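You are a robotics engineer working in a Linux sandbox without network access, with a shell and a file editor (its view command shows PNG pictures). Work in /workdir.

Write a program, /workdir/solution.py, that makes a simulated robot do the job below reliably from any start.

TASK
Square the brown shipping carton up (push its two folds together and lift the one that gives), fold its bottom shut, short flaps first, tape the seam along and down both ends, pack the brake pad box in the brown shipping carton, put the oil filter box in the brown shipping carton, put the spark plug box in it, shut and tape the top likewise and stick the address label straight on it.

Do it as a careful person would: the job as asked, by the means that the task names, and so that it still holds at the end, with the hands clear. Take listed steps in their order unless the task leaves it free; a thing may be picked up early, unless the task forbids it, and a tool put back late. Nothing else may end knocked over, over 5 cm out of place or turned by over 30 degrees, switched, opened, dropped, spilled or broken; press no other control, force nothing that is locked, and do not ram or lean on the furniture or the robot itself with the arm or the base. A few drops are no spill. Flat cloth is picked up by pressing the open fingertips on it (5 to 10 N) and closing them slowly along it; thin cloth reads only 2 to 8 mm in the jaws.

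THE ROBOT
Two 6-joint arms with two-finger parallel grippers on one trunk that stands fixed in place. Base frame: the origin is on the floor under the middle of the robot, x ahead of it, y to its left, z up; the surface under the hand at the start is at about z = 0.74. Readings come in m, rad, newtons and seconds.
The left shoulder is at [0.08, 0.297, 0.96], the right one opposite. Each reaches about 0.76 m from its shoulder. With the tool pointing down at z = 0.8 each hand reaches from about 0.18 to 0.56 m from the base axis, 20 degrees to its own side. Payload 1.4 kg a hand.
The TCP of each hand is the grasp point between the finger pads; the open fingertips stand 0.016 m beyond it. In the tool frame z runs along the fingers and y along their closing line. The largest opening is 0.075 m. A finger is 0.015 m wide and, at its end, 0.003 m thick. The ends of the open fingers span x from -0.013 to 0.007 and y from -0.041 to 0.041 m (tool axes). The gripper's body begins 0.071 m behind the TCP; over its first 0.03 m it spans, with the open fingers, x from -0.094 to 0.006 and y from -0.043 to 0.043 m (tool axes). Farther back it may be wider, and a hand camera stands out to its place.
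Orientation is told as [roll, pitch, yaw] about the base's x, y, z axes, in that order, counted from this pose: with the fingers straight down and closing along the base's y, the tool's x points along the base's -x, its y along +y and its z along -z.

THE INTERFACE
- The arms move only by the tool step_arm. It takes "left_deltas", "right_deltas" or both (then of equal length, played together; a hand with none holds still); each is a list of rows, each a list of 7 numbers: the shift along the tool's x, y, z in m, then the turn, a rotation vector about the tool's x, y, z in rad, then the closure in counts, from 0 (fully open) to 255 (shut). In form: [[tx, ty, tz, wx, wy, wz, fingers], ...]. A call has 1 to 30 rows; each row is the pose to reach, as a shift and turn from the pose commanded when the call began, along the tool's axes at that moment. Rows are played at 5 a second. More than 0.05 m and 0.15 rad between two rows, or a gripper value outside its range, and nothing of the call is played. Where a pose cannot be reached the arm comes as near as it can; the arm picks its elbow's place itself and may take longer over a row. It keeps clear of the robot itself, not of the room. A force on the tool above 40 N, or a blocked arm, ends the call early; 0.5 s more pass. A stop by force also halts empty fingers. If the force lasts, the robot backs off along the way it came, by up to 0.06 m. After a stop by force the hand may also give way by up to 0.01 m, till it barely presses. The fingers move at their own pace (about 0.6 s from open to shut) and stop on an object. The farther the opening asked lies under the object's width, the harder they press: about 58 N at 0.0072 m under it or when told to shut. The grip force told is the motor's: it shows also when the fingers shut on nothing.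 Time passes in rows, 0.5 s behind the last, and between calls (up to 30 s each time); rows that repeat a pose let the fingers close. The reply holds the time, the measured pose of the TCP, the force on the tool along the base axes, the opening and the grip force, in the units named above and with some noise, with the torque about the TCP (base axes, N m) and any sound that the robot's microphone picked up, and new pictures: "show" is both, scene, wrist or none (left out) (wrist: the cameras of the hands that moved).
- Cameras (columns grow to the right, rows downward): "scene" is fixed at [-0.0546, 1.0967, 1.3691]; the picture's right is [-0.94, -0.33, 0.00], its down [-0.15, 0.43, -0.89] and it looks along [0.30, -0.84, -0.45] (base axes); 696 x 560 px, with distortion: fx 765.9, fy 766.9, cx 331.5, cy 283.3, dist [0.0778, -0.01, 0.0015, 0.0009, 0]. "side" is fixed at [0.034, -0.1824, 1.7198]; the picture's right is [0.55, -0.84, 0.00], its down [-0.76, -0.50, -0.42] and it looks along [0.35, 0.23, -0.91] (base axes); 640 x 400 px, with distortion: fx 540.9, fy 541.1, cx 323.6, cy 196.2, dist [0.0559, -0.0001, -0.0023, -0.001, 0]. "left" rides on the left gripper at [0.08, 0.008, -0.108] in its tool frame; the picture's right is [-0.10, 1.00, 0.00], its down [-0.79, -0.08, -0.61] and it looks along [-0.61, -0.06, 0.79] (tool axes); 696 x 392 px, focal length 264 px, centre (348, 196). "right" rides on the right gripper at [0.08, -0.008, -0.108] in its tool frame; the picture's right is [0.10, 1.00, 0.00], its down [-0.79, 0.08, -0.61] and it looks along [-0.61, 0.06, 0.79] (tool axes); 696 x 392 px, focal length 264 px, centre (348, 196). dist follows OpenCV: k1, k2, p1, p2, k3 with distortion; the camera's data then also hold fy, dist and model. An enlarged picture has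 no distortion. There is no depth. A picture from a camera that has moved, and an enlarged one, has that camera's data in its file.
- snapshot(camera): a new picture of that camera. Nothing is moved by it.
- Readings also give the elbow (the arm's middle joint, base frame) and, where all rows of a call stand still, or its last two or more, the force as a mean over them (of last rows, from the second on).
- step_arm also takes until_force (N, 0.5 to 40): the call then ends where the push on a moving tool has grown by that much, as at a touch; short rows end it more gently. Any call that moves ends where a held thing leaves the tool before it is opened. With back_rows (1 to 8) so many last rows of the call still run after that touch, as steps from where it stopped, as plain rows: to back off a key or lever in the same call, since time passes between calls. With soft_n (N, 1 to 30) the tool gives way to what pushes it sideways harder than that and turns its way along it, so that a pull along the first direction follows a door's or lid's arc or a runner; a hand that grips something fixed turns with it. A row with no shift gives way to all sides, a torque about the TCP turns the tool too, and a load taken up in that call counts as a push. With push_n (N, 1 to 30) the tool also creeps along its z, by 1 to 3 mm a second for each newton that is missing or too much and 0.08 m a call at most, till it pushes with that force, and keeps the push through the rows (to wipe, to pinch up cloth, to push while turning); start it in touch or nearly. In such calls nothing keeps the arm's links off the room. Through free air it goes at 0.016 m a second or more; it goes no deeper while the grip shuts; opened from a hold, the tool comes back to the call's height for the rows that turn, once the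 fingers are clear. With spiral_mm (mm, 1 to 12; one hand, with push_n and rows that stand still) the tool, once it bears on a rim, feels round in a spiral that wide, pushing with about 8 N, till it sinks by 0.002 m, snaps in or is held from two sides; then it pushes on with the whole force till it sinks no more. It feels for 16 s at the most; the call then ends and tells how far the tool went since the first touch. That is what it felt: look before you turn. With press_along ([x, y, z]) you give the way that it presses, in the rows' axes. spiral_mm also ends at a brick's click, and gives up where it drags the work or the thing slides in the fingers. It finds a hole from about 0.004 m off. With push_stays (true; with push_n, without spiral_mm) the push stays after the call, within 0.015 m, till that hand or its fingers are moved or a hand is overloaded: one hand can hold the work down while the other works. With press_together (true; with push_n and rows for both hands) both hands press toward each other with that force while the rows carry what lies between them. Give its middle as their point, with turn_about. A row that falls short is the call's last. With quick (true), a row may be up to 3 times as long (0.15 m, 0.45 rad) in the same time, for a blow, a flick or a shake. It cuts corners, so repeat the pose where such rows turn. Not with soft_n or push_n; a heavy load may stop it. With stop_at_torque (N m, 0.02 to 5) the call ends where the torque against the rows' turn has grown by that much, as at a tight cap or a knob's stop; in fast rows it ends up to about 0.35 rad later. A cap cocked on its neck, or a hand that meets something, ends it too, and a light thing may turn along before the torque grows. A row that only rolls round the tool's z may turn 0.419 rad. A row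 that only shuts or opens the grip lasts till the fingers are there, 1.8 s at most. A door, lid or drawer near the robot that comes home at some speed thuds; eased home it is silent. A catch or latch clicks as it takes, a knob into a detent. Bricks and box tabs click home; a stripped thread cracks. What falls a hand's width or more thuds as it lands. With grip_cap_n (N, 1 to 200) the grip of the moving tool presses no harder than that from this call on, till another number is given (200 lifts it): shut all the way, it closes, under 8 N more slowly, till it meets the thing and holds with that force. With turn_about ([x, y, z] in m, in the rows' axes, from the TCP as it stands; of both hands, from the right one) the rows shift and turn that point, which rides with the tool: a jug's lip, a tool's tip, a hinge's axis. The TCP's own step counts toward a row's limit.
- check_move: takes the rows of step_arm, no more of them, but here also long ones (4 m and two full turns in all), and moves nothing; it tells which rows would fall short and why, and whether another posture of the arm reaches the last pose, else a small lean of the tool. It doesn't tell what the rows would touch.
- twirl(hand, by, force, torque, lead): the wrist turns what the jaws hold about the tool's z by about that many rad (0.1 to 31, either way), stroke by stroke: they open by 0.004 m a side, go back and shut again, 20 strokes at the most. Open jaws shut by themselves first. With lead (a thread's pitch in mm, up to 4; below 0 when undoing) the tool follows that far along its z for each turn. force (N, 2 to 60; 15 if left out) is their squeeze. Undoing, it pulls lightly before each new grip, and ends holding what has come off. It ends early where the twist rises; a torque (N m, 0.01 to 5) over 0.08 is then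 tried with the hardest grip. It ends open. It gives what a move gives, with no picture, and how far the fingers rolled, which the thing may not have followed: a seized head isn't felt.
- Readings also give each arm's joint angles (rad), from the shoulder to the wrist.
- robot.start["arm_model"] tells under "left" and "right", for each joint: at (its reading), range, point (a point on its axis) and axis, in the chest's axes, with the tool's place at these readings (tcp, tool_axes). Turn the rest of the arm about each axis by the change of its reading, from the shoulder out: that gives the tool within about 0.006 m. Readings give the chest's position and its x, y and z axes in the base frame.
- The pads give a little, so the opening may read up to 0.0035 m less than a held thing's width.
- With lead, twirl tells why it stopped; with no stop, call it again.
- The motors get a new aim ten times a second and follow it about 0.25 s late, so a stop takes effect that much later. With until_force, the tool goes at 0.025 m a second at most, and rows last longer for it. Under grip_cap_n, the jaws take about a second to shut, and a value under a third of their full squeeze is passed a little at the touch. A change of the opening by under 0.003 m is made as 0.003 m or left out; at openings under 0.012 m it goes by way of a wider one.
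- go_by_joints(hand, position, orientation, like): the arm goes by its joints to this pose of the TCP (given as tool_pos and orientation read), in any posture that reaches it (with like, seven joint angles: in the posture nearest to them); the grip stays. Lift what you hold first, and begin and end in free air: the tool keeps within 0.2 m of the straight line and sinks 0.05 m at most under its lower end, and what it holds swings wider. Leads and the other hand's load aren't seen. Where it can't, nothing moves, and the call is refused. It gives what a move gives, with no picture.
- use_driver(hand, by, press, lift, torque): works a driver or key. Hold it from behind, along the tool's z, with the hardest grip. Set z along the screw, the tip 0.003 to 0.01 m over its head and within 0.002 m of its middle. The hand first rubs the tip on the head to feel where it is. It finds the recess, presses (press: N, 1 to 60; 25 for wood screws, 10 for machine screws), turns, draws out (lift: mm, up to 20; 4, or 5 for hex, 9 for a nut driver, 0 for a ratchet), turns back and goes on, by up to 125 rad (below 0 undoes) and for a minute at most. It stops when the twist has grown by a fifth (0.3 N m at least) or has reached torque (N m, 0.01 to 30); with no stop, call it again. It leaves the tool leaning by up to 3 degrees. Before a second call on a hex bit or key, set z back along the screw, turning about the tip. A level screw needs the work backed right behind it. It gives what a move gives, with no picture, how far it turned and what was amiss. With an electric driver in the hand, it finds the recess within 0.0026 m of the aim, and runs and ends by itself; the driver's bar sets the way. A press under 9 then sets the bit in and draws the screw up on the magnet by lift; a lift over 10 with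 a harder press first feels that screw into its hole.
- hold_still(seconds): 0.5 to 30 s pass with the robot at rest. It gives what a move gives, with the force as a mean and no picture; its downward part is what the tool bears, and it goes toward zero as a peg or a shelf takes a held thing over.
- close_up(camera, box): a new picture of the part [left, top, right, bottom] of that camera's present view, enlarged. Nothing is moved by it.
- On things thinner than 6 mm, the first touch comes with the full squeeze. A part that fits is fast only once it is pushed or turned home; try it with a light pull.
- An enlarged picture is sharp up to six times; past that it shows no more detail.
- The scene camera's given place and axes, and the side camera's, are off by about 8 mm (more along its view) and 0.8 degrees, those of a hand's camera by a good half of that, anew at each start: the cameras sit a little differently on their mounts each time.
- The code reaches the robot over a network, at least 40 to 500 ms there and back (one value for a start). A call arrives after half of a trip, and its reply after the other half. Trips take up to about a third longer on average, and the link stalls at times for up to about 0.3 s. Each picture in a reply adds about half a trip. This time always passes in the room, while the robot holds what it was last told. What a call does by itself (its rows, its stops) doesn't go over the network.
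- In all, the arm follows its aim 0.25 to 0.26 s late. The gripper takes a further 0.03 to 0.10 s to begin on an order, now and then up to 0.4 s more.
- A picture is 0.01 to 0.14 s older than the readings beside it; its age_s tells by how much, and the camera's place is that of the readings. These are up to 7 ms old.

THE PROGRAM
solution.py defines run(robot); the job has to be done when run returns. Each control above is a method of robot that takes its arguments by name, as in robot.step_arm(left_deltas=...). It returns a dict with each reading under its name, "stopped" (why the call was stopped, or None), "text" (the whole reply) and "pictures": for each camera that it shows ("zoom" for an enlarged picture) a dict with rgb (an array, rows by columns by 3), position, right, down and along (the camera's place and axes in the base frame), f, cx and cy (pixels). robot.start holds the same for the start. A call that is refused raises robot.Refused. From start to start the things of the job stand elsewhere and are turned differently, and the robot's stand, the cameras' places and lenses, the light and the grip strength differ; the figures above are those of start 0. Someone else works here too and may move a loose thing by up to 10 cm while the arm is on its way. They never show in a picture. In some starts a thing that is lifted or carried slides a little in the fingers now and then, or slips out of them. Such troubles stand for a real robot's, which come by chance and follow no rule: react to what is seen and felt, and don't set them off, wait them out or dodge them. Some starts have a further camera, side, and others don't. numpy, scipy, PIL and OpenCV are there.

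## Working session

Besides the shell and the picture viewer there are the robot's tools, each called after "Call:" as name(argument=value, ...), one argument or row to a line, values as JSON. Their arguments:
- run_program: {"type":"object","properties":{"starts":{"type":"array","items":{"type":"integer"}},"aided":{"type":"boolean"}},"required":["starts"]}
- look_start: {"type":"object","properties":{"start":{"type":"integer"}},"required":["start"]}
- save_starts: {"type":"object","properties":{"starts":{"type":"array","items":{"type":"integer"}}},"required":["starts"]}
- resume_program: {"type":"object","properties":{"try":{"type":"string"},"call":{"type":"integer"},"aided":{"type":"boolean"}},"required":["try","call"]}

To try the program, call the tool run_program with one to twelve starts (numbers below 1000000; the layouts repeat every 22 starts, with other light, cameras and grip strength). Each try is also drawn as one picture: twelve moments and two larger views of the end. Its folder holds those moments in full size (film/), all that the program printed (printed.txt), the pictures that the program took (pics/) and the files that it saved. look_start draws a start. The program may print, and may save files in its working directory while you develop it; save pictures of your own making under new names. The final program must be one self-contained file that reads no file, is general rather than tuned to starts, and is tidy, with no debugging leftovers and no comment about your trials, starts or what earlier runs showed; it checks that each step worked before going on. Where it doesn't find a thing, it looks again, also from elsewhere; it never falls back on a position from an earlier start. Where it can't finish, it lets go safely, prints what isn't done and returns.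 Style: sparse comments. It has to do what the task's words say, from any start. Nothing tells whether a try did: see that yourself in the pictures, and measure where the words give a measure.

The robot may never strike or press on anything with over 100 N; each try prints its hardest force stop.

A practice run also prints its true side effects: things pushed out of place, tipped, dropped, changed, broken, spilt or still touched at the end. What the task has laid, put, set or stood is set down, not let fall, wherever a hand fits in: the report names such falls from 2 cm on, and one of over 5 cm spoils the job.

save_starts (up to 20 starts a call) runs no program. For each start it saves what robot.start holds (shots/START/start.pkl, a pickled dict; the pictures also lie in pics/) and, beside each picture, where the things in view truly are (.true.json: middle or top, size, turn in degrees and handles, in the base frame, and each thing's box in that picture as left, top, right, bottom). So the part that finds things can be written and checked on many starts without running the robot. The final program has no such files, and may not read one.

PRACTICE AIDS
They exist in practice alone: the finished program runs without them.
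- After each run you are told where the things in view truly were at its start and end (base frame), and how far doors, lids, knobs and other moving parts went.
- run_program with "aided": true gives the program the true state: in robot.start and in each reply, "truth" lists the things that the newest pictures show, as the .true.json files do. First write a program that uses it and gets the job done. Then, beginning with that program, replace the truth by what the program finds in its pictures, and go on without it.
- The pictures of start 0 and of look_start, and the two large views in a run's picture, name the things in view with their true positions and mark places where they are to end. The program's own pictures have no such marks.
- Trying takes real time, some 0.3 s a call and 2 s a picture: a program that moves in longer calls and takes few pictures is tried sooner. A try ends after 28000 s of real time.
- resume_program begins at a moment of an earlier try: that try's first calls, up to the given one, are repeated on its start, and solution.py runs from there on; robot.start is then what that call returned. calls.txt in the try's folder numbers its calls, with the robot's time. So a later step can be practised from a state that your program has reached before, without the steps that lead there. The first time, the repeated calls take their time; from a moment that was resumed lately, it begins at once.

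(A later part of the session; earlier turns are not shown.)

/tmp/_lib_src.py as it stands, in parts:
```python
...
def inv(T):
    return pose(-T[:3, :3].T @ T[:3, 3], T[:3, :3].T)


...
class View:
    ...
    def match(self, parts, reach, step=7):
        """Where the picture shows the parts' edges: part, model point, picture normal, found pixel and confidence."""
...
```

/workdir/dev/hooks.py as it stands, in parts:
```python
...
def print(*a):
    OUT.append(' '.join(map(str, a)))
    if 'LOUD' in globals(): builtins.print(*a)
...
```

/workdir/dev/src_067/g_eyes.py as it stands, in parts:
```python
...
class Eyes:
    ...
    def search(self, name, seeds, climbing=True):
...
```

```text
truly, parts that move: brown shipping carton front bottom flap turns from 90 (shut) to 0 (open) degrees: 0 at the start, 0 to 90.4 on the way, 90 at the end; brown shipping carton left bottom flap turns from 90 (shut) to 0 (open) degrees: 0 at the start, 0 to 156.1 on the way, 89.7 at the end; brown shipping carton back bottom flap turns from 90 (shut) to 0 (open) degrees: 0 at the start, 0 to 90.3 on the way, 90 at the end; brown shipping carton left wall turns from 90 (shut) to 0 (open) degrees: 2 at the start, 2 to 135 on the way, 87.5 at the end; brown shipping carton back wall turns from 90 (shut) to 0 (open) degrees: 178 at the start, 45 to 178 on the way, 92.5 at the end; brown shipping carton left top flap turns from 90 (shut) to 0 (open) degrees: 0 at the start, -51.5 to 146.2 on the way, 90 at the end; brown shipping carton front top flap turns from 90 (shut) to 0 (open) degrees: 0 at the start, -8.4 to 90.3 on the way, 90.2 at the end; brown shipping carton back top flap turns from 90 (shut) to 0 (open) degrees: 0 at the start, -2.7 to 90.3 on the way, 90.3 at the end
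the brake pad box has moved
trying to tape the seam: stopped in row 6 (right hand): the held thing left the tool; the commanded pose is now the measured one
trying to tape the seam: the tape does not run all the way
The carton is packed, taped and labelled.

start 2209: the program ran to its end; ended at 1047 s after 814 calls; force stops 0; side effects: none; picture: runs/068_start2209/film.png
truly, at the start (base frame, m): brown shipping carton middle [0.376, -0.032, 0.742], turned -92.0 degrees; brake pad box middle [0.375, 0.159, 0.754], turned 140.0 degrees; brown shipping carton inside top [0.332, -0.031, 0.818], turned -92.0 degrees; oil filter box middle [0.536, 0.102, 0.761], turned 113.0 degrees; spark plug box middle [0.498, 0.316, 0.752], turned 149.0 degrees; address label middle [0.501, -0.386, 0.815], turned -91.0 degrees; brown shipping carton back bottom flap middle [0.282, -0.179, 0.751], turned to 0.0 degrees (shut 90.0, open 0.0); brown shipping carton back wall middle [0.371, -0.182, 0.751], turned to 178.0 degrees (shut 90.0, open 0.0); brown shipping carton front bottom flap middle [0.288, -0.029, 0.742], turned to 0.0 degrees (shut 90.0, open 0.0); brown shipping carton left bottom flap middle [0.293, 0.001, 0.748], turned to 0.0 degrees (shut 90.0, open 0.0); brown shipping carton left wall middle [0.377, -0.002, 0.748], turned to 2.0 degrees (shut 90.0, open 0.0); brown shipping carton back top flap middle [0.46, -0.185, 0.751], turned to 0.0 degrees (shut 90.0, open 0.0); brown shipping carton front top flap middle [0.465, -0.035, 0.742], turned to 0.0 degrees (shut 90.0, open 0.0); brown shipping carton left top flap middle [0.462, -0.005, 0.748], turned to 0.0 degrees (shut 90.0, open 0.0); label feeder middle [0.527, -0.387, 0.777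], turned -91.0 degrees
truly, at the end (base frame, m): brown shipping carton middle [0.469, 0.019, 0.792], turned -92.0 degrees; address label middle [0.365, 0.024, 0.845], turned -1.0 degrees; red tape gun middle [0.441, -0.533, 0.769], turned 0.0 degrees; label feeder middle [0.527, -0.387, 0.777], turned -91.0 degrees; brown shipping carton left wall middle [0.395, 0.126, 0.792], turned to 87.7 degrees (shut 90.0, open 0.0); brown shipping carton left top flap middle [0.395, 0.087, 0.839], turned to 90.0 degrees (shut 90.0, open 0.0); brown shipping carton back top flap middle [0.353, 0.017, 0.843], turned to 90.3 degrees (shut 90.0, open 0.0); brown shipping carton right wall middle [0.389, -0.088, 0.792], turned to 87.7 degrees (shut 90.0, open 0.0); brown shipping carton left bottom flap middle [0.395, 0.087, 0.745], turned to 89.7 degrees (shut 90.0, open 0.0); brown shipping carton right top flap middle [0.388, -0.05, 0.839], turned to 90.0 degrees (shut 90.0, open 0.0); brown shipping carton front top flap middle [0.43, 0.021, 0.843], turned to 90.2 degrees (shut 90.0, open 0.0); brown shipping carton back wall middle [0.315, 0.018, 0.792], turned to 92.3 degrees (shut 90.0, open 0.0); brown shipping carton back bottom flap middle [0.353, 0.017, 0.742], turned to 90.0 degrees (shut 90.0, open 0.0); brown shipping carton front bottom flap middle [0.43, 0.021, 0.742], turned to 90.0 degrees (shut 90.0, open 0.0)
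truly, parts that move: brown shipping carton back bottom flap turns from 90 (shut) to 0 (open) degrees: 0 at the start, 0 to 90.4 on the way, 90 at the end; brown shipping carton back wall turns from 90 (shut) to 0 (open) degrees: 178 at the start, 45 to 178 on the way, 92.3 at the end; brown shipping carton front bottom flap turns from 90 (shut) to 0 (open) degrees: 0 at the start, 0 to 90.3 on the way, 90 at the end; brown shipping carton left bottom flap turns from 90 (shut) to 0 (open) degrees: 0 at the start, 0 to 154.8 on the way, 89.7 at the end; brown shipping carton left wall turns from 90 (shut) to 0 (open) degrees: 2 at the start, 2 to 135 on the way, 87.7 at the end; brown shipping carton back top flap turns from 90 (shut) to 0 (open) degrees: 0 at the start, 0 to 90.3 on the way, 90.3 at the end; brown shipping carton front top flap turns from 90 (shut) to 0 (open) degrees: 0 at the start, -10 to 90.3 on the way, 90.2 at the end; brown shipping carton left top flap turns from 90 (shut) to 0 (open) degrees: 0 at the start, -52 to 146.2 on the way, 90 at the end
The carton is packed, taped and labelled.

start 2210: the program ran to its end; ended at 1165 s after 844 calls; force stops 0; side effects: none; picture: runs/068_start2210/film.png
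truly, at the start (base frame, m): brown shipping carton middle [0.477, -0.066, 0.742], turned -106.0 degrees; brake pad box middle [0.477, 0.188, 0.754], turned 87.0 degrees; brown shipping carton inside top [0.434, -0.054, 0.818], turned -106.0 degrees; oil filter box middle [0.3, 0.135, 0.761], turned 54.0 degrees; spark plug box middle [0.392, 0.135, 0.752], turned 65.0 degrees; address label middle [0.47, -0.42, 0.815], turned -108.0 degrees; brown shipping carton back bottom flap middle [0.351, -0.186, 0.751], turned to 0.0 degrees (shut 90.0, open 0.0); brown shipping carton front bottom flap middle [0.392, -0.042, 0.742], turned to 0.0 degrees (shut 90.0, open 0.0); brown shipping carton back wall middle [0.436, -0.21, 0.751], turned to 178.0 degrees (shut 90.0, open 0.0); brown shipping carton left bottom flap middle [0.404, -0.014, 0.748], turned to 0.0 degrees (shut 90.0, open 0.0); brown shipping carton left wall middle [0.485, -0.037, 0.748], turned to 2.0 degrees (shut 90.0, open 0.0); brown shipping carton back top flap middle [0.522, -0.234, 0.751], turned to 0.0 degrees (shut 90.0, open 0.0); brown shipping carton front top flap middle [0.563, -0.09, 0.742], turned to 0.0 degrees (shut 90.0, open 0.0); brown shipping carton left top flap middle [0.567, -0.06, 0.748], turned to 0.0 degrees (shut 90.0, open 0.0); label feeder middle [0.494, -0.428, 0.777], turned -108.0 degrees
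truly, at the end (base frame, m): brown shipping carton middle [0.468, 0.024, 0.792], turned -90.0 degrees; address label middle [0.362, 0.023, 0.845], turned 1.0 degrees; label feeder middle [0.494, -0.428, 0.777], turned -108.0 degrees; brown shipping carton left wall middle [0.391, 0.127, 0.792], turned to 87.4 degrees (shut 90.0, open 0.0); brown shipping carton left top flap middle [0.393, 0.089, 0.839], turned to 90.0 degrees (shut 90.0, open 0.0); brown shipping carton back top flap middle [0.353, 0.017, 0.843], turned to 90.3 degrees (shut 90.0, open 0.0); red tape gun middle [0.474, -0.624, 0.769], turned -10.0 degrees; brown shipping carton right wall middle [0.391, -0.086, 0.792], turned to 87.4 degrees (shut 90.0, open 0.0); brown shipping carton front top flap middle [0.43, 0.024, 0.843], turned to 90.2 degrees (shut 90.0, open 0.0); brown shipping carton back wall middle [0.315, 0.017, 0.792], turned to 92.6 degrees (shut 90.0, open 0.0); brown shipping carton right top flap middle [0.39, -0.048, 0.839], turned to 90.0 degrees (shut 90.0, open 0.0)
truly, parts that move: brown shipping carton back bottom flap turns from 90 (shut) to 0 (open) degrees: 0 at the start, 0 to 90.3 on the way, 90 at the end; brown shipping carton front bottom flap turns from 90 (shut) to 0 (open) degrees: 0 at the start, 0 to 90.3 on the way, 90 at the end; brown shipping carton back wall turns from 90 (shut) to 0 (open) degrees: 178 at the start, 45 to 178 on the way, 92.6 at the end; brown shipping carton left bottom flap turns from 90 (shut) to 0 (open) degrees: 0 at the start, 0 to 152.2 on the way, 89.7 at the end; brown shipping carton left wall turns from 90 (shut) to 0 (open) degrees: 2 at the start, 2 to 135 on the way, 87.4 at the end; brown shipping carton back top flap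 turns from 90 (shut) to 0 (open) degrees: 0 at the start, -0.1 to 90.3 on the way, 90.3 at the end; brown shipping carton front top flap turns from 90 (shut) to 0 (open) degrees: 0 at the start, -9.1 to 90.3 on the way, 90.2 at the end; brown shipping carton left top flap turns from 90 (shut) to 0 (open) degrees: 0 at the start, -51.6 to 146.3 on the way, 90 at the end
The carton is packed, taped and labelled.

start 2211: the program ran to its end; ended at 1589 s after 991 calls; force stops 0; side effects: none; picture: runs/068_start2211/film.png
truly, at the start (base frame, m): brown shipping carton middle [0.522, -0.08, 0.742], turned -90.0 degrees; brake pad box middle [0.494, 0.118, 0.754], turned -90.0 degrees; brown shipping carton inside top [0.478, -0.08, 0.818], turned -90.0 degrees; oil filter box middle [0.705, 0.173, 0.761], turned -176.0 degrees; spark plug box middle [0.573, 0.159, 0.752], turned -102.0 degrees; address label middle [0.638, -0.426, 0.815], turned -94.0 degrees; brown shipping carton front bottom flap middle [0.434, -0.08, 0.742], turned to 0.0 degrees (shut 90.0, open 0.0); brown shipping carton back bottom flap middle [0.432, -0.23, 0.751], turned to 0.0 degrees (shut 90.0, open 0.0); brown shipping carton left bottom flap middle [0.438, -0.05, 0.748], turned to 0.0 degrees (shut 90.0, open 0.0); brown shipping carton right bottom flap middle [0.436, -0.26, 0.744], turned to -0.0 degrees (shut 90.0, open 0.0); brown shipping carton back wall middle [0.521, -0.23, 0.751], turned to 178.0 degrees (shut 90.0, open 0.0); brown shipping carton left wall middle [0.523, -0.05, 0.748], turned to 2.0 degrees (shut 90.0, open 0.0); brown shipping carton right wall middle [0.521, -0.261, 0.744], turned to 2.0 degrees (shut 90.0, open 0.0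); brown shipping carton left top flap middle [0.608, -0.051, 0.748], turned to 0.0 degrees (shut 90.0, open 0.0); brown shipping carton front top flap middle [0.611, -0.081, 0.742], turned to 0.0 degrees (shut 90.0, open 0.0); brown shipping carton back top flap middle [0.61, -0.231, 0.751], turned to 0.0 degrees (shut 90.0, open 0.0)
truly, at the end (base frame, m): brown shipping carton middle [0.505, 0.04, 0.792], turned -93.0 degrees; address label middle [0.404, 0.047, 0.845], turned -3.0 degrees; brown shipping carton left wall middle [0.434, 0.148, 0.792], turned to 87.4 degrees (shut 90.0, open 0.0); brown shipping carton left top flap middle [0.434, 0.11, 0.839], turned to 90.0 degrees (shut 90.0, open 0.0); brown shipping carton back top flap middle [0.389, 0.04, 0.843], turned to 90.3 degrees (shut 90.0, open 0.0); brown shipping carton back wall middle [0.351, 0.043, 0.792], turned to 92.6 degrees (shut 90.0, open 0.0); brown shipping carton front top flap middle [0.467, 0.042, 0.843], turned to 90.2 degrees (shut 90.0, open 0.0); brown shipping carton right wall middle [0.422, -0.065, 0.792], turned to 87.4 degrees (shut 90.0, open 0.0); brown shipping carton back bottom flap middle [0.389, 0.04, 0.742], turned to 90.0 degrees (shut 90.0, open 0.0); brown shipping carton right top flap middle [0.422, -0.027, 0.839], turned to 90.0 degrees (shut 90.0, open 0.0); label feeder middle [0.664, -0.428, 0.777], turned -94.0 degrees
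truly, parts that move: brown shipping carton front bottom flap turns from 90 (shut) to 0 (open) degrees: 0 at the start, 0 to 90.4 on the way, 90 at the end; brown shipping carton back bottom flap turns from 90 (shut) to 0 (open) degrees: 0 at the start, 0 to 90.3 on the way, 90 at the end; brown shipping carton left bottom flap turns from 90 (shut) to 0 (open) degrees: 0 at the start, 0 to 156.9 on the way, 89.7 at the end; brown shipping carton right bottom flap turns from 90 (shut) to 0 (open) degrees: -0 at the start, -0 to 147.3 on the way, 89.7 at the end; brown shipping carton back wall turns from 90 (shut) to 0 (open) degrees: 178 at the start, 45 to 178 on the way, 92.6 at the end; brown shipping carton left wall turns from 90 (shut) to 0 (open) degrees: 2 at the start, 2 to 135 on the way, 87.4 at the end; brown shipping carton right wall turns from 90 (shut) to 0 (open) degrees: 2 at the start, 2 to 135 on the way, 87.4 at the end; brown shipping carton left top flap turns from 90 (shut) to 0 (open) degrees: 0 at the start, -52.7 to 146.3 on the way, 90 at the end
trying to bring the goods to hand: stopped in row 3 (left hand): the held thing left the tool; the commanded pose is now the measured one
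the spark plug box has moved
the spark plug box has moved
trying to square the carton: the fingers have slipped off the fold
The carton is packed, taped and labelled.
```

```bash
cd /workdir; cp solution.py dev/solution_068.py; cp -r src dev/src_068; ls runs/068_start2208 runs/068_start2208/film; ls runs/068_start2208/pics | wc -l; ls runs/068_start2208/pics | tail -12
```

```text
runs/068_start2208:
calls.txt
film
film.png
pics
printed.txt
solution.py

runs/068_start2208/film:
00_0s.png
01_350s.png
02_557s.png
03_847s.png
04_1016s.png
05_1116s.png
06_1205s.png
07_1272s.png
08_1411s.png
09_1479s.png
10_1506s.png
11_1564s.png
792
982_left.json
982_left.png
983_side.json
983_side.png
987_scene.json
987_scene.png
988_right.json
988_right.png
989_left.json
989_left.png
990_side.json
990_side.png
```

View /workdir/runs/068_start2208/film.png

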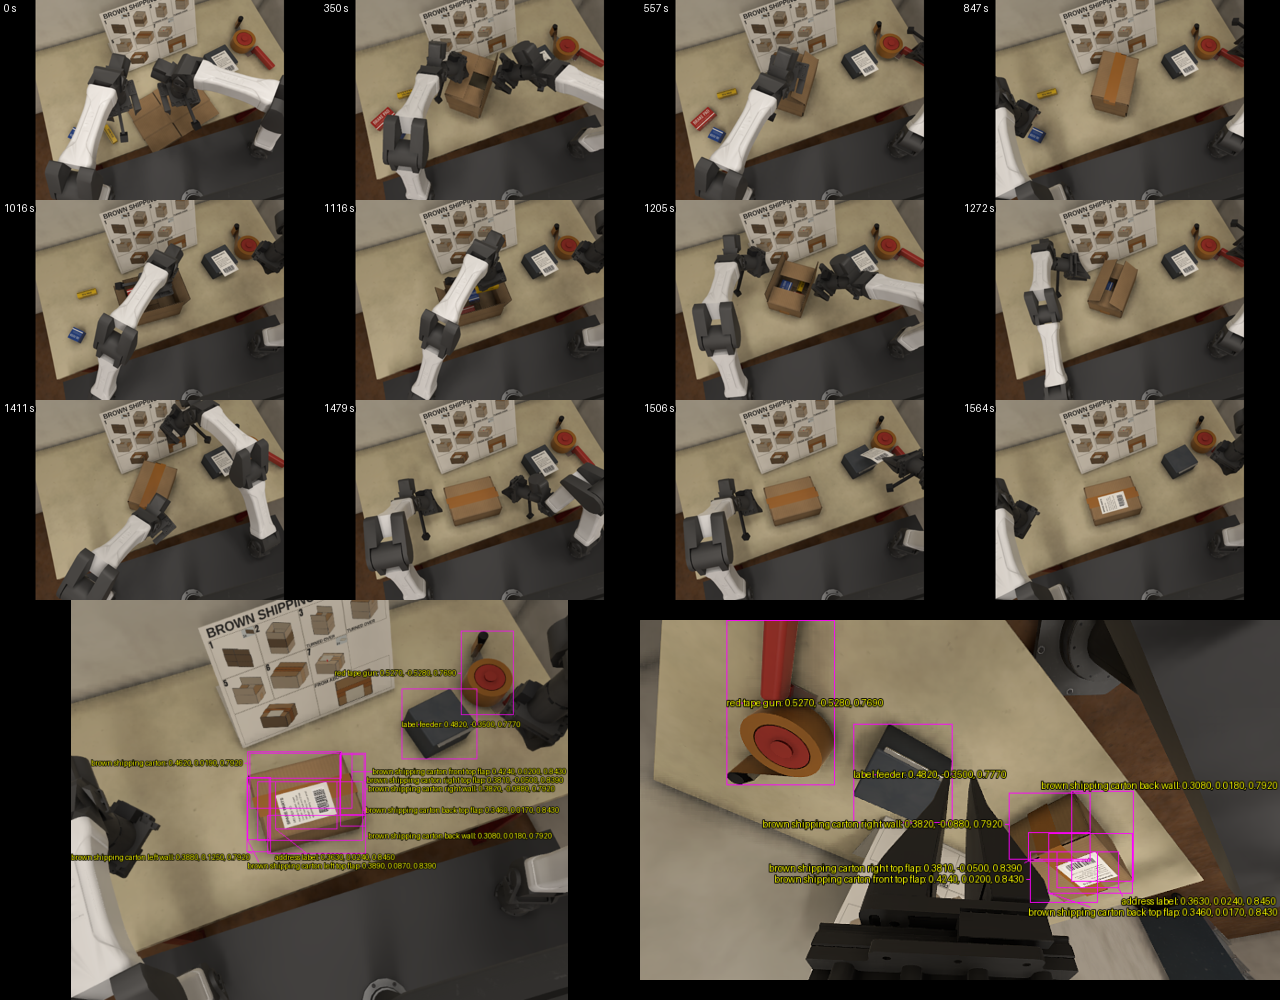

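```bash
cd /workdir; cat runs/068_start2208/pics/988_right.json; echo; cat runs/068_start2208/pics/987_scene.json; echo; tail -5 runs/068_start2208/calls.txt | cut -c1-200; ls runs/068_start2208/pics | sort -n | tail -14; sed -n 1,30p dev/lib.py; grep -n "class Picture" -A45 src/e_vision.py | head -80
```

```text
{"position": [0.3632, -0.6686, 0.8792], "right": [-0.6698, 0.7395, -0.0664], "down": [0.2476, 0.3068, 0.919], "along": [0.7, 0.5992, -0.3886], "f": 263.9, "cx": 348.0, "cy": 196.0, "age_s": 0.103}
{"position": [0.0759, 0.1145, 1.7555], "right": [-0.3024, -0.9532, 0.0], "down": [-0.9026, 0.2864, -0.3213], "along": [0.3062, -0.0972, -0.947], "f": 634.9, "cx": 331.5, "cy": 283.3, "fy": 635.8, "dist": [0.0778, -0.01, 0.0015, 0.0009, 0], "model": "radial", "age_s": 0.103}
1057 1562.3 s step_arm
1058 1562.5 s snapshot
1059 1562.8 s snapshot
1060 1563.2 s snapshot
1061 1563.5 s snapshot
1058_right.json
1058_right.png
1059_left.json
1059_left.png
1060_side.json
1060_side.png
1087_scene.json
1087_scene.png
1088_right.json
1088_right.png
1089_left.json
1089_left.png
1090_side.json
1090_side.png
import os; os.environ["OMP_NUM_THREADS"]=os.environ["OPENBLAS_NUM_THREADS"]="1"
import sys,glob,pickle,json,os
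_src=''.join(open(f).read() for f in sorted(glob.glob('/workdir/src/[a-y]_*.py')))
open('/tmp/_lib_src.py','w').write(_src)
exec(compile(_src,'/tmp/_lib_src.py','exec'))
np.set_printoptions(precision=4,suppress=True,linewidth=200)
def start(s): return pickle.load(open(f'/workdir/shots/{s}/start.pkl','rb'))
def truth(s):
    T={}
    for p in glob.glob(f'/workdir/shots/{s}/pics/*.true.json'):
        for t in json.load(open(p))['things']: T[t['name'].replace('brown shipping carton ','')]=t
    return T
class R0:
    start=start(0)
```

```bash
cd /workdir; cat > dev/verify.py <<'EOF'
"""python3 dev/verify.py RUN [starts] -> /tmp/v.png: per try bottom ends (L,R), goods, top ends (L,R), lid."""
import sys, glob, json, os, re
import numpy as np, cv2
def load(run):
    P = []
    for f in glob.glob(run + '/pics/*.json'):
        m = re.match(r'(\d+)_(\w+)\.json', os.path.basename(f))
        if m: P.append((int(m[1]), m[2], json.load(open(f)), f[:-4] + 'png'))
    return sorted(P, key=lambda p: p[0])
def hit(c, z):
    p, a = np.array(c['position']), np.array(c['along']); t = (z - p[2]) / a[2]
    return p + t * a, t
def crop(p, X, r, size=(250, 200)):
    c = p[2]; d = np.array(X) - c['position']; z = d @ c['along']
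    u, v, R = c['cx'] + c['f'] * (d @ c['right']) / z, c['cy'] + c['f'] * (d @ c['down']) / z, c['f'] * r / z
    s = size[0] / 2 / R
    im = cv2.warpAffine(cv2.imread(p[3]), np.array([[s, 0, size[0] / 2 - s * u], [0, s, size[1] / 2 - s * v]]), size, flags=cv2.INTER_CUBIC)
    if c['down'][2] > 0: im = im[::-1, ::-1]
    return (255 * (im / 255.) ** 0.75).astype(np.uint8)
rows = []
runs = [f'runs/{sys.argv[1]}_start{s}' for s in sys.argv[2:]] or sorted(glob.glob(f'runs/{sys.argv[1]}_*'))
for run in runs:
    P = load(run); pairs = []
    for a, b in zip(P, P[1:]):
        if (a[1], b[1]) == ('right', 'left'):
            (A, s), (B, t) = hit(a[2], 0.824), hit(b[2], 0.824)
            if 0.17 < s < 0.36 and 0.17 < t < 0.36 and abs(np.linalg.norm(A - B) - 0.21) < 0.075 and B[0] < A[0] - 0.05 and min(a[2]['along'][2], b[2]['along'][2]) > -0.84: pairs.append((b, a, B, A))
    n = P[-1][0]; tiles = []
    bottom = [p for p in pairs if p[0][0] < 0.68 * n]; top = [p for p in pairs if p[0][0] > 0.68 * n]
    for group in (bottom, top):
        tiles += [crop(group[-1][k], group[-1][2 + k], 0.15) if group else np.zeros((200, 250, 3), np.uint8) for k in (0, 1)]
    fixed = [p for p in P if p[1] in ('side', 'scene')][-2:]
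    best = min(fixed, key=lambda p: p[2]['along'][2])
    tiles.append(crop(best, (0.41, 0.02, 0.83), 0.2))
    row = np.hstack(tiles); cv2.putText(row, run[-4:], (2, 14), 0, 0.5, (0, 255, 255), 1); rows.append(row)
    print(run, [p[0][0] for p in pairs], n)
for k in range(0, len(rows), 6): cv2.imwrite(f'/tmp/v{k // 6}.png', np.vstack(rows[k:k + 6]))
EOF
python3 dev/verify.py 068
```

```text
runs/068_start2200 [] 913
runs/068_start2201 [] 957
runs/068_start2202 [] 858
runs/068_start2203 [] 900
runs/068_start2204 [] 864
runs/068_start2205 [] 919
runs/068_start2206 [] 916
runs/068_start2207 [] 883
runs/068_start2208 [] 1090
runs/068_start2209 [] 844
runs/068_start2210 [] 875
runs/068_start2211 [] 1020
```

View /tmp/v0.png

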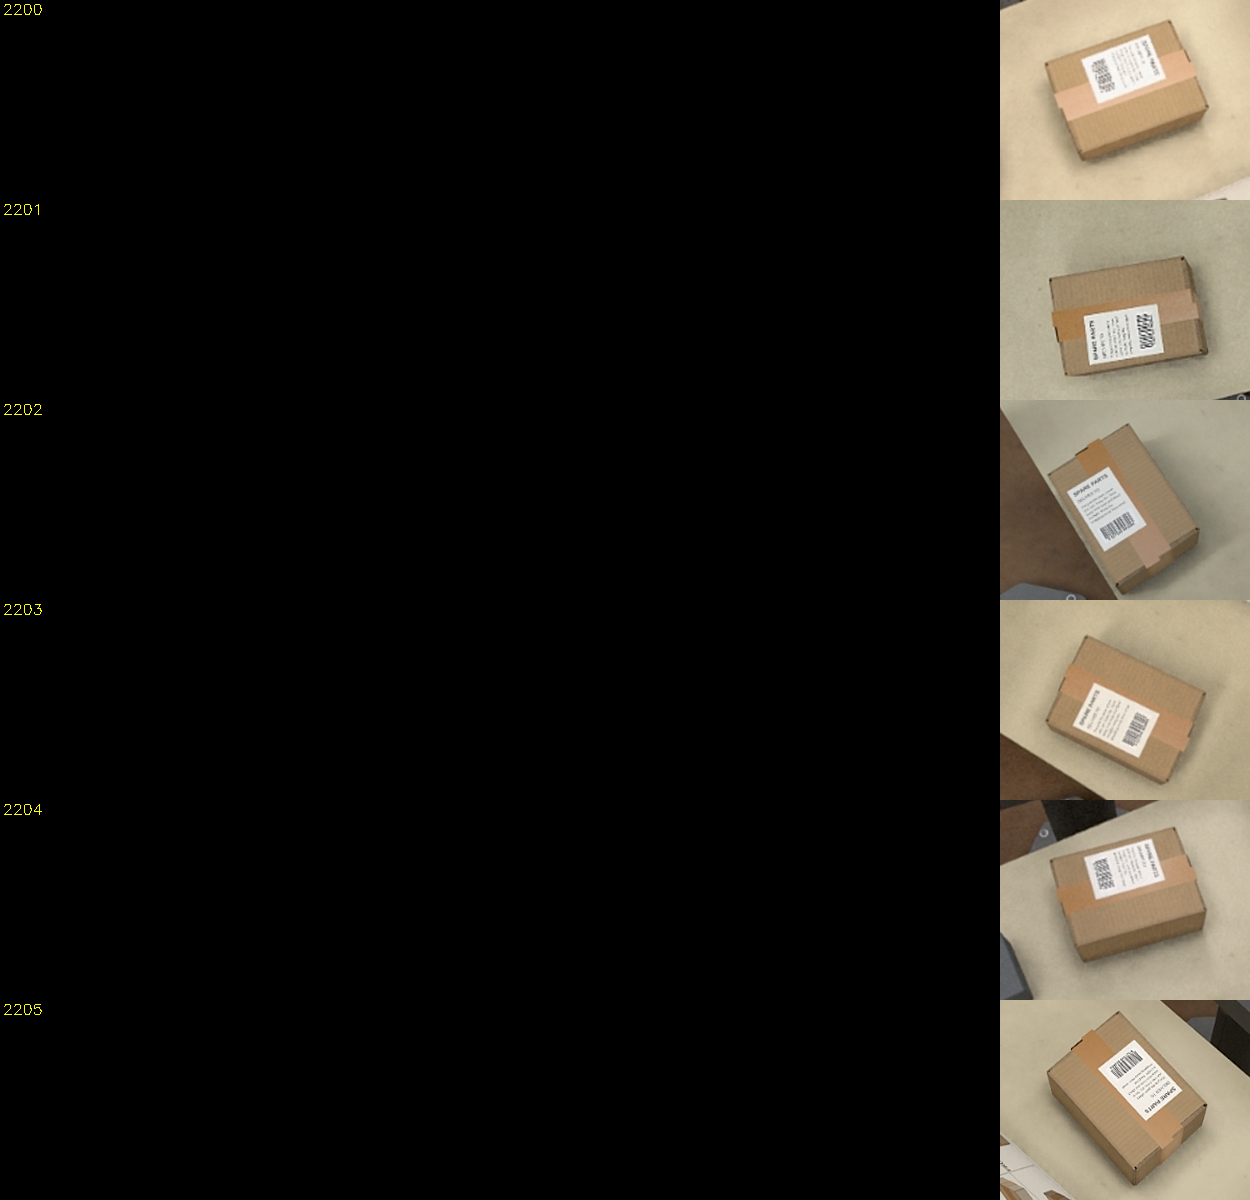

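View /tmp/v1.png

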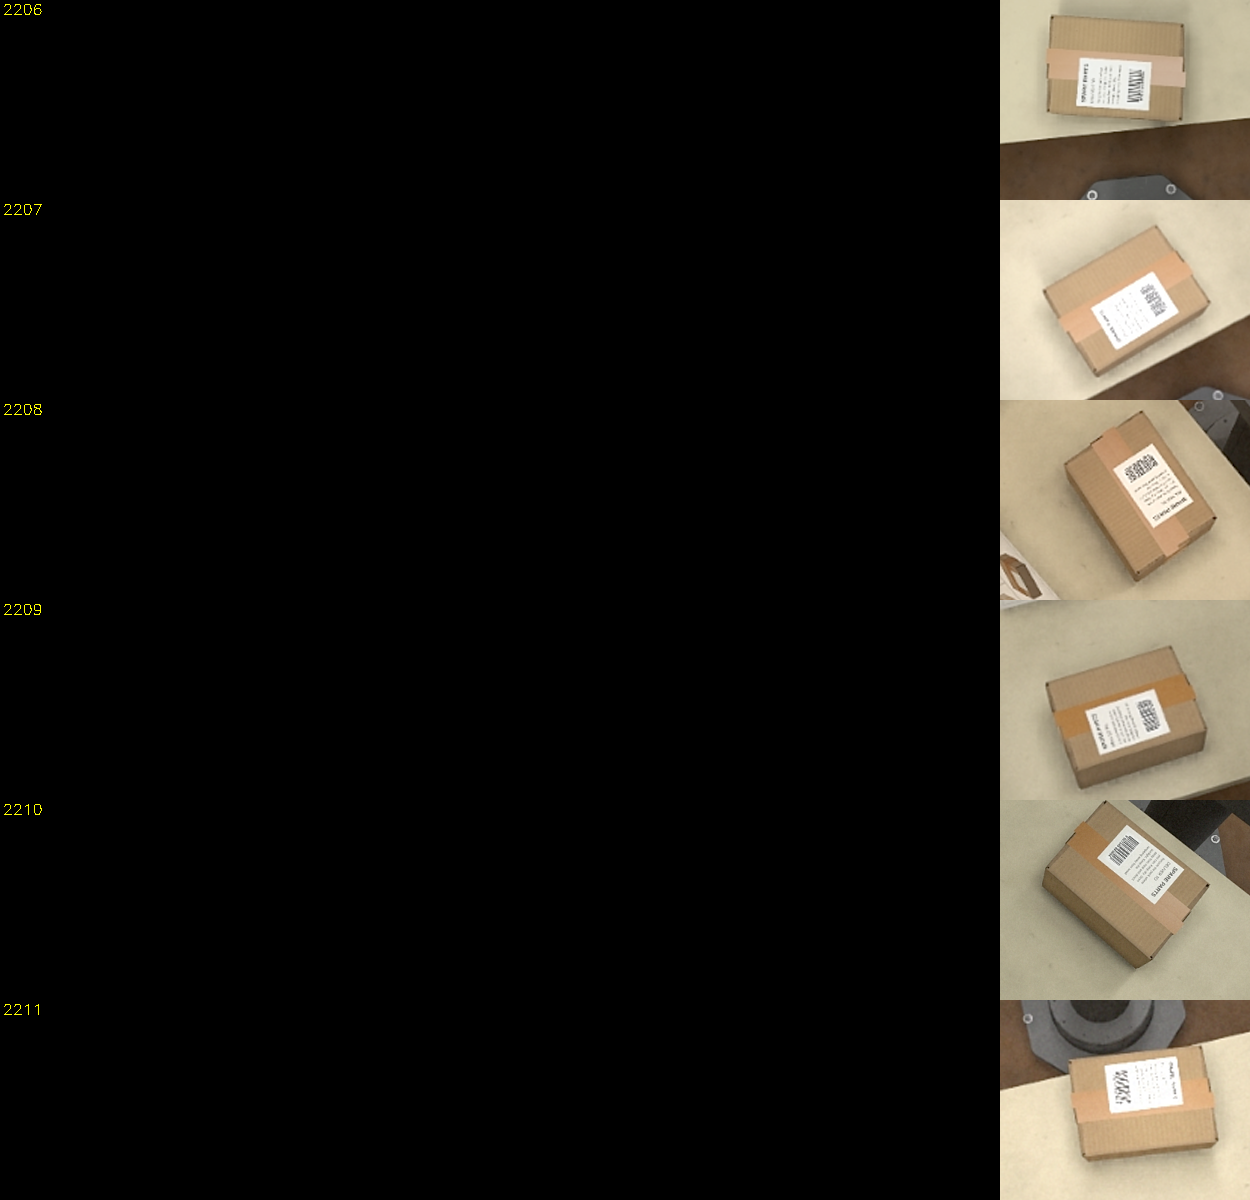

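```bash
cd /workdir; grep -n "def lookouts" -A14 src/g_eyes.py; python3 - <<'EOF'
import glob,json,re,os,numpy as np
P=sorted((int(os.path.basename(f).split('_')[0]),f) for f in glob.glob('runs/068_start2209/pics/*.json') if re.search('left|right',f))
for n,f in P:
    if 690<n<770:
        c=json.load(open(f)); print(n,f[-10:],np.round(c['position'],2),np.round(c['along'],2))
EOF
```

```text
179:    def lookouts(self, side, point, target):
180-        """Hand poses that put its camera at the point with the target in view, beside or between the fingers."""
181-        cameras = [pose(point, down(yaw, pitch) @ self.lens[side][:3, :3]) for yaw in np.arange(-2.4, 2.5, 0.4) for pitch in (0, 0.3, 0.6)]
182-        ahead = [apply(inv(C), target) for C in cameras]
183-        return [C @ inv(self.lens[side]) for C, (x, y, z) in zip(cameras, ahead) if abs(x) < z and -0.55 * z < y < 0.2 * abs(x) - 0.1 * z]
184-
185-    def pose(self, name):
186-        return self.carton.level() if name == "carton" else on_table(self.things[name].value)
187-
188-    def note(self):
189-        """Hands the things' places on as obstacles for the arms."""
190-        self.carton = self.carton or carton_at(self.things["carton"].value)
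191-        boxes = {**FIXED, **{"carton " + name: box for name, box in self.carton.panels().items()}}
192-        for name in self.placed:
193-            if name in GOODS:
715 right.json [ 0.21 -0.02  0.93] [0.31 0.9  0.3 ]
716 _left.json [0.24 0.43 1.1 ] [ 0.42 -0.53 -0.74]
728 right.json [ 0.48 -0.55  0.95] [-0.4  -0.32 -0.86]
729 _left.json [0.24 0.43 1.1 ] [ 0.42 -0.52 -0.74]
732 right.json [ 0.48 -0.55  0.95] [-0.4  -0.32 -0.86]
733 _left.json [0.24 0.43 1.1 ] [ 0.42 -0.52 -0.74]
739 right.json [ 0.52 -0.28  0.96] [ 0.62  0.69 -0.36]
740 _left.json [0.21 0.13 0.95] [ 0.24 -0.74 -0.63]
743 right.json [ 0.52 -0.28  0.96] [ 0.62  0.69 -0.36]
744 _left.json [0.21 0.13 0.95] [ 0.24 -0.74 -0.63]
749 right.json [ 0.34 -0.67  0.88] [ 0.69  0.58 -0.44]
750 _left.json [0.21 0.13 0.95] [ 0.24 -0.74 -0.63]
764 right.json [ 0.27 -0.55  0.89] [ 0.9   0.05 -0.43]
765 _left.json [0.21 0.13 0.95] [ 0.24 -0.74 -0.63]
768 right.json [ 0.27 -0.55  0.89] [ 0.9   0.05 -0.44]
769 _left.json [0.21 0.13 0.95] [ 0.24 -0.74 -0.63]
```

```bash
cd /workdir; cat > dev/verify.py <<'EOF'
"""python3 dev/verify.py RUN [starts] -> /tmp/v0.png, v1.png: per try bottom ends (L,R), top ends (L,R), lid."""
import sys, glob, json, os, re
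import numpy as np, cv2
W, H = 250, 170
def load(run):
    P = []
    for f in glob.glob(run + '/pics/*.json'):
        m = re.match(r'(\d+)_(\w+)\.json', os.path.basename(f))
        if m: P.append((int(m[1]), m[2], json.load(open(f)), f[:-4] + 'png'))
    return sorted(P, key=lambda p: p[0])
def crop(p, X, r, centre=0):
    c = p[2]; d = np.array(X) - c['position']; z = d / np.linalg.norm(d); f = W / 2 * np.linalg.norm(d) / r
    src = cv2.imread(p[3])
    for k in range(centre + 1):
        x = np.cross(z, (0, 0, 1) if p[1] in ('left', 'right') else (1, 0, 0)); x /= np.linalg.norm(x); V = np.array([x, np.cross(z, x), z])
        M = np.array([[f, 0, W / 2], [0, f, H / 2], [0, 0, 1]]) @ V @ np.array([c['right'], c['down'], c['along']]).T @ np.linalg.inv([[c['f'], 0, c['cx']], [0, c['f'], c['cy']], [0, 0, 1]])
        im = cv2.warpPerspective(src, M, (W, H), flags=cv2.INTER_CUBIC)
    return (255 * (im / 255.) ** 0.7).astype(np.uint8)
rows = []
runs = [f'runs/{sys.argv[1]}_start{s}' for s in sys.argv[2:]] or sorted(glob.glob(f'runs/{sys.argv[1]}_*'))
for run in runs:
    P = load(run); sets = [(b, a) for a, b in zip(P, P[1:]) if (a[1], b[1]) == ('right', 'left')]; pairs = []
    for before, now in zip(sets, sets[1:]):
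        (l0, r0), (l, r) = (np.array([p[2]['position'] for p in s]) for s in (before, now))
        if before[1][2]['along'][0] < 0 and before[1][2]['along'][2] < -0.75 and r0[1] < -0.33 and l0[2] > 1.05 and np.linalg.norm(l - l0) > 0.1 and np.linalg.norm(r - r0) > 0.05:
            pairs.append((*now, np.r_[(l + r)[:2] / 2, 0.77]))
    n = P[-1][0]; tiles = []
    for group in ([p for p in pairs if p[0][0] < 0.68 * n], [p for p in pairs if p[0][0] > 0.68 * n]):
        tiles += [crop(group[-1][k], group[-1][2], 0.27) if group else np.zeros((H, W, 3), np.uint8) for k in (0, 1)]
    best = min([p for p in P if p[1] in ('side', 'scene')][-2:], key=lambda p: p[2]['along'][2])
    tiles.append(crop(best, (0.41, 0.02, 0.83), 0.2))
    row = np.hstack(tiles); cv2.putText(row, run[-4:], (2, 14), 0, 0.5, (0, 255, 255), 1); rows.append(row)
    print(run[-4:], [p[0][0] for p in pairs], n, end='; ')
for k in range(0, len(rows), 6): cv2.imwrite(f'/tmp/v{k // 6}.png', np.vstack(rows[k:k + 6]))
EOF
python3 dev/verify.py 068
```

```text
2200 [442, 803] 913; 2201 [491, 850] 957; 2202 [393, 748] 858; 2203 [417, 781] 900; 2204 [396, 751] 864; 2205 [430, 806] 919; 2206 [426, 812] 916; 2207 [422, 775] 883; 2208 [510, 619, 978] 1090; 2209 [389, 740] 844; 2210 [408, 763] 875; 2211 [528, 903] 1020; 
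```

View /tmp/v0.png

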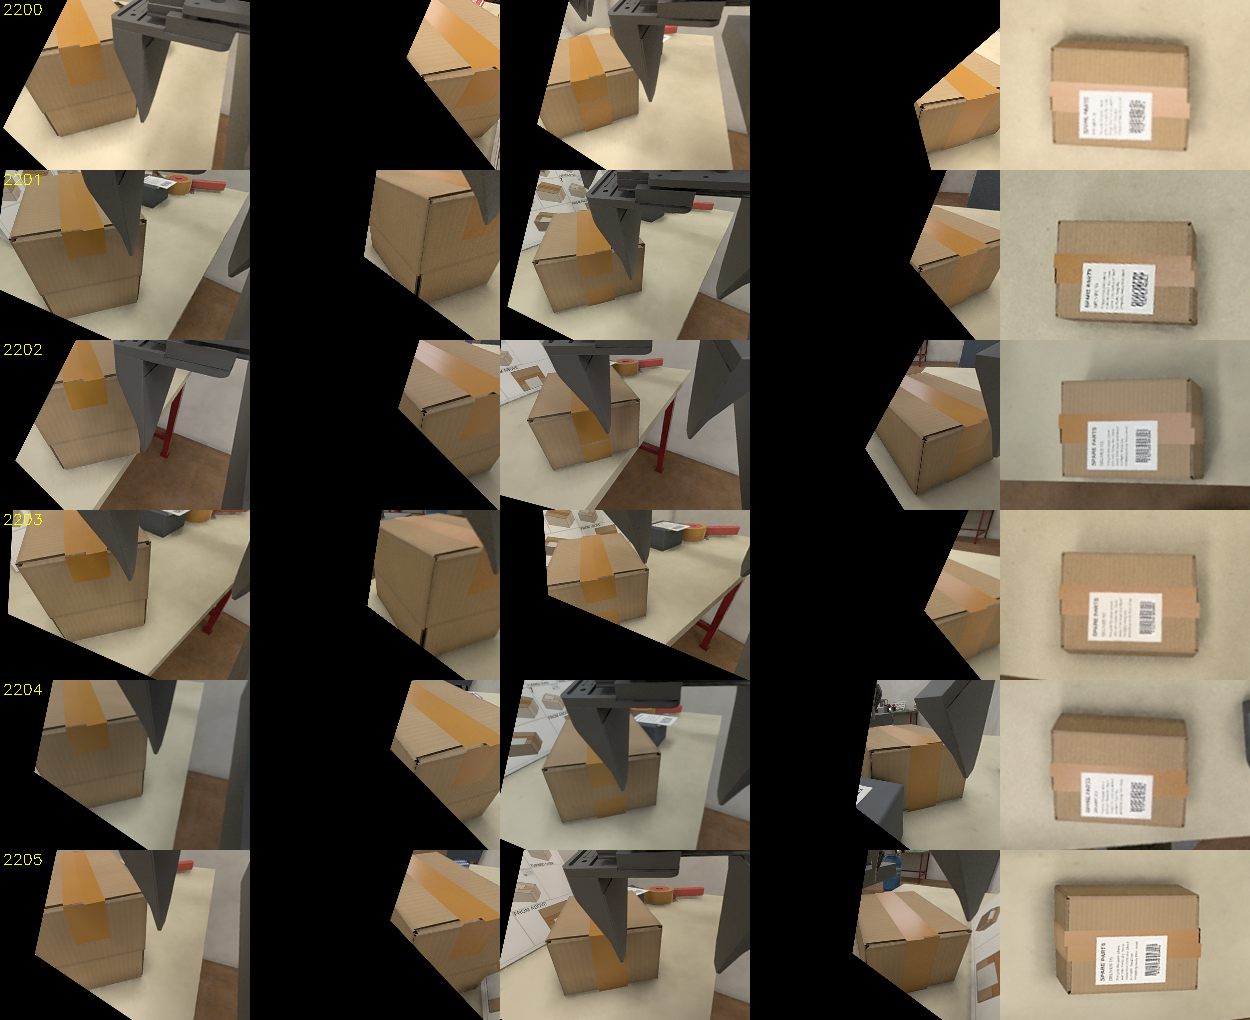

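View /tmp/v1.png

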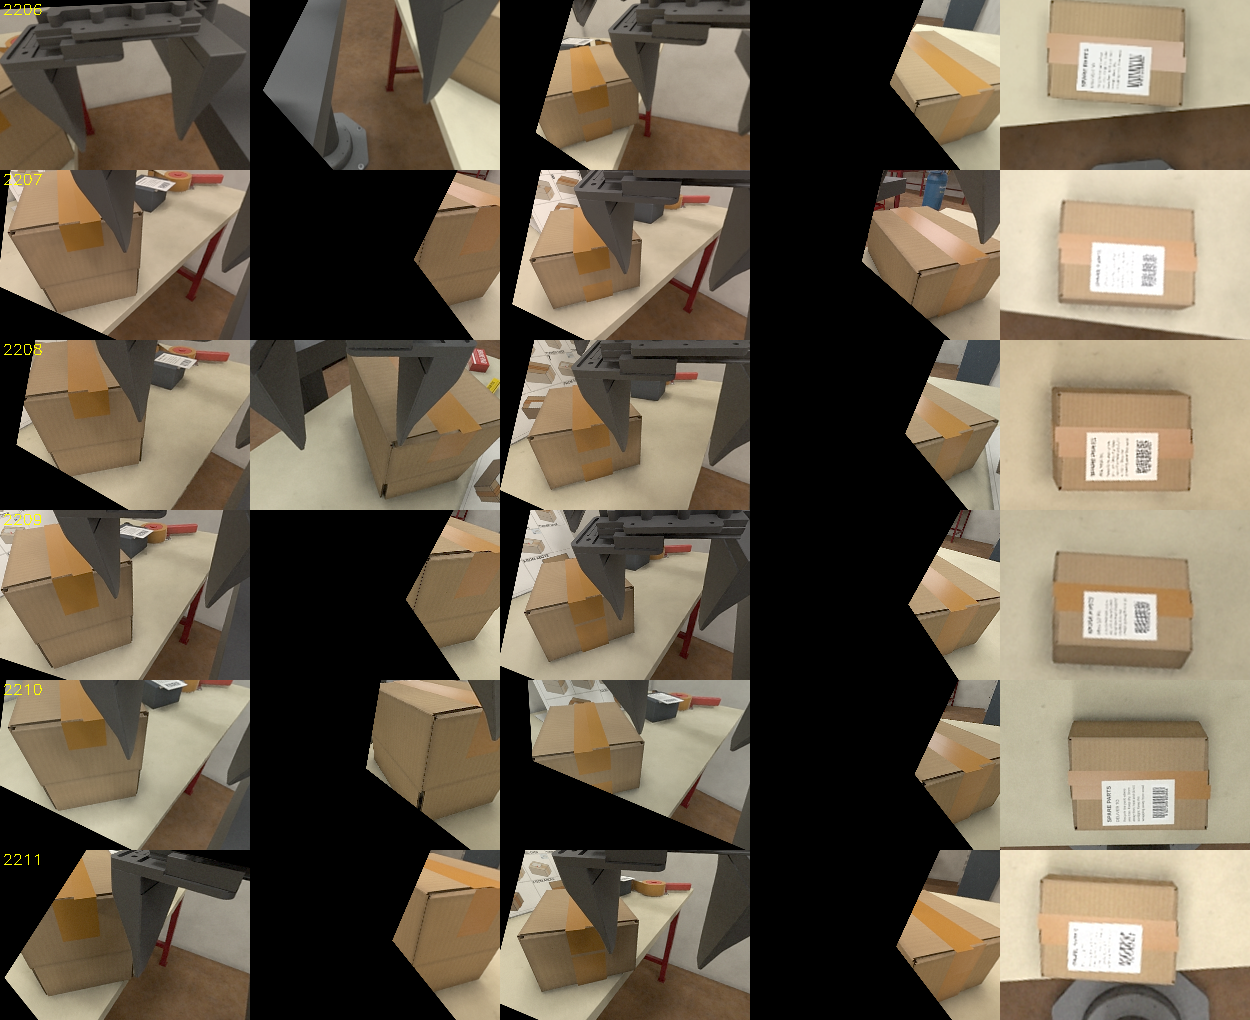

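```bash
cd /workdir; ls dev/*.py | tr '\n' ' '; ls /tmp/*.png | head -40 | tr '\n' ' '; find runs -name "*zoom*.png" | head; sed -n 1,200p dev/hooks.py | grep -n "snaps\|def keep" -A6 | head -60
```

```text
dev/core0.py dev/core1.py dev/dv.py dev/e1.py dev/e10.py dev/e2.py dev/e3.py dev/e4.py dev/e5.py dev/e6.py dev/e7.py dev/e8.py dev/e9.py dev/ed.py dev/f1.py dev/f10.py dev/f2.py dev/f3.py dev/f4.py dev/f5.py dev/f6.py dev/f7.py dev/f8.py dev/f9.py dev/fake.py dev/final.py dev/g1.py dev/g2.py dev/g3.py dev/g4.py dev/g5.py dev/g6.py dev/g7.py dev/hooks.py dev/k0.py dev/k1.py dev/k2.py dev/k3.py dev/k4.py dev/k5.py dev/k6.py dev/k7.py dev/kin.py dev/lay.py dev/lg.py dev/lib.py dev/lint.py dev/mont.py dev/q1.py dev/q10.py dev/q11.py dev/q12.py dev/q13.py dev/q14.py dev/q2.py dev/q3.py dev/q4.py dev/q5.py dev/q6.py dev/q7.py dev/q8.py dev/q9.py dev/shape.py dev/sn.py dev/solution_068.py dev/t1.py dev/t2.py dev/t3.py dev/t4.py dev/tp.py dev/v1.py dev/v2.py dev/v3.py dev/v4.py dev/v5.py dev/v6.py dev/v7.py dev/verify.py dev/vl.py dev/w1.py dev/w10.py dev/w2.py dev/w3.py dev/w4.py dev/w5.py dev/w6.py dev/w7.py dev/w8.py dev/w9.py dev/x1.py dev/x10.py dev/x11.py dev/x12.py dev/x13.py dev/x2.py dev/x20.py dev/x21.py dev/x22.py dev/x23.py dev/x3.py dev/x4.py dev/x5.py dev/x6.py dev/x7.py dev/x8.py dev/x9.py dev/y1.py dev/y2.py dev/y3.py dev/y4.py dev/y5.py dev/y6.py /tmp/m.png /tmp/v0.png /tmp/v1.png runs/047_start13/pics/303_zoom.png
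runs/042_start13/pics/268_zoom.png
runs/048_start13/pics/326_zoom.png
runs/048_start13/pics/297_zoom.png
runs/045_start13/pics/279_zoom.png
87:    if p is None: p = b.call('snapshot', camera=cam)['pictures'][cam]
88-    d = pt - p['position']; z = d @ p['along']; u = p['cx'] + p['f'] * (d @ p['right']) / z; v = p['cy'] + p['f'] * (d @ p['down']) / z
89-    w = size * p['f'] / z; h = w * p['rgb'].shape[0] / p['rgb'].shape[1]
90-    try: b.call('close_up', camera=cam, box=[int(max(0, u - w)), int(max(0, v - h)), int(min(p['rgb'].shape[1], u + w)), int(min(p['rgb'].shape[0], v + h))])
91-    except b.robot.Refused as e: print(e)
92-def check(job, tag):
93-    brief(job, tag + ' ' + ' '.join(f"{s[0]}e={np.round(1000*(a.pose[:3,3]-a.aim[:3,3])).astype(int)}" for s, a in job.body.arm.items()))
--
109:    picture = picture or e.body.call('snapshot', camera=camera)['pictures'][camera]
110-    SHOTS.append(dict(n=COUNT[0], cam=camera, index=TAKEN[0] if own else None, pic={k: v for k, v in picture.items() if k != 'rgb' or not own}, truth=dict(TRUTH), seen=list(SEEN),
111-                      arms={s: dict(pose=a.told, q=a.joints, width=a.width, strain=a.strain) for s, a in e.body.arm.items()}))
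112-    TAKEN[0] += own
113-    return _view(e, camera, picture)
114-def snap(e):
115-    k = len(SHOTS); _snap(e)
--
161:    pickle.dump(LOG, open('log.pkl', 'wb')); pickle.dump((SHOTS, SNAPS), open('snaps.pkl', 'wb')); open('out.txt', 'w').write('\n'.join(OUT) + '\n')
162-    builtins.print(MARKS[-1:], OUT[-1][-200:])
163-_paths = Body.paths
164-def paths(self, goals, ignore):
165-    t = time.time(); r = _paths(self, goals, ignore)
166-    if not r:
167-        names = [n for n in self.boxes if not n.startswith(tuple(ignore))] + ['other arm']
```

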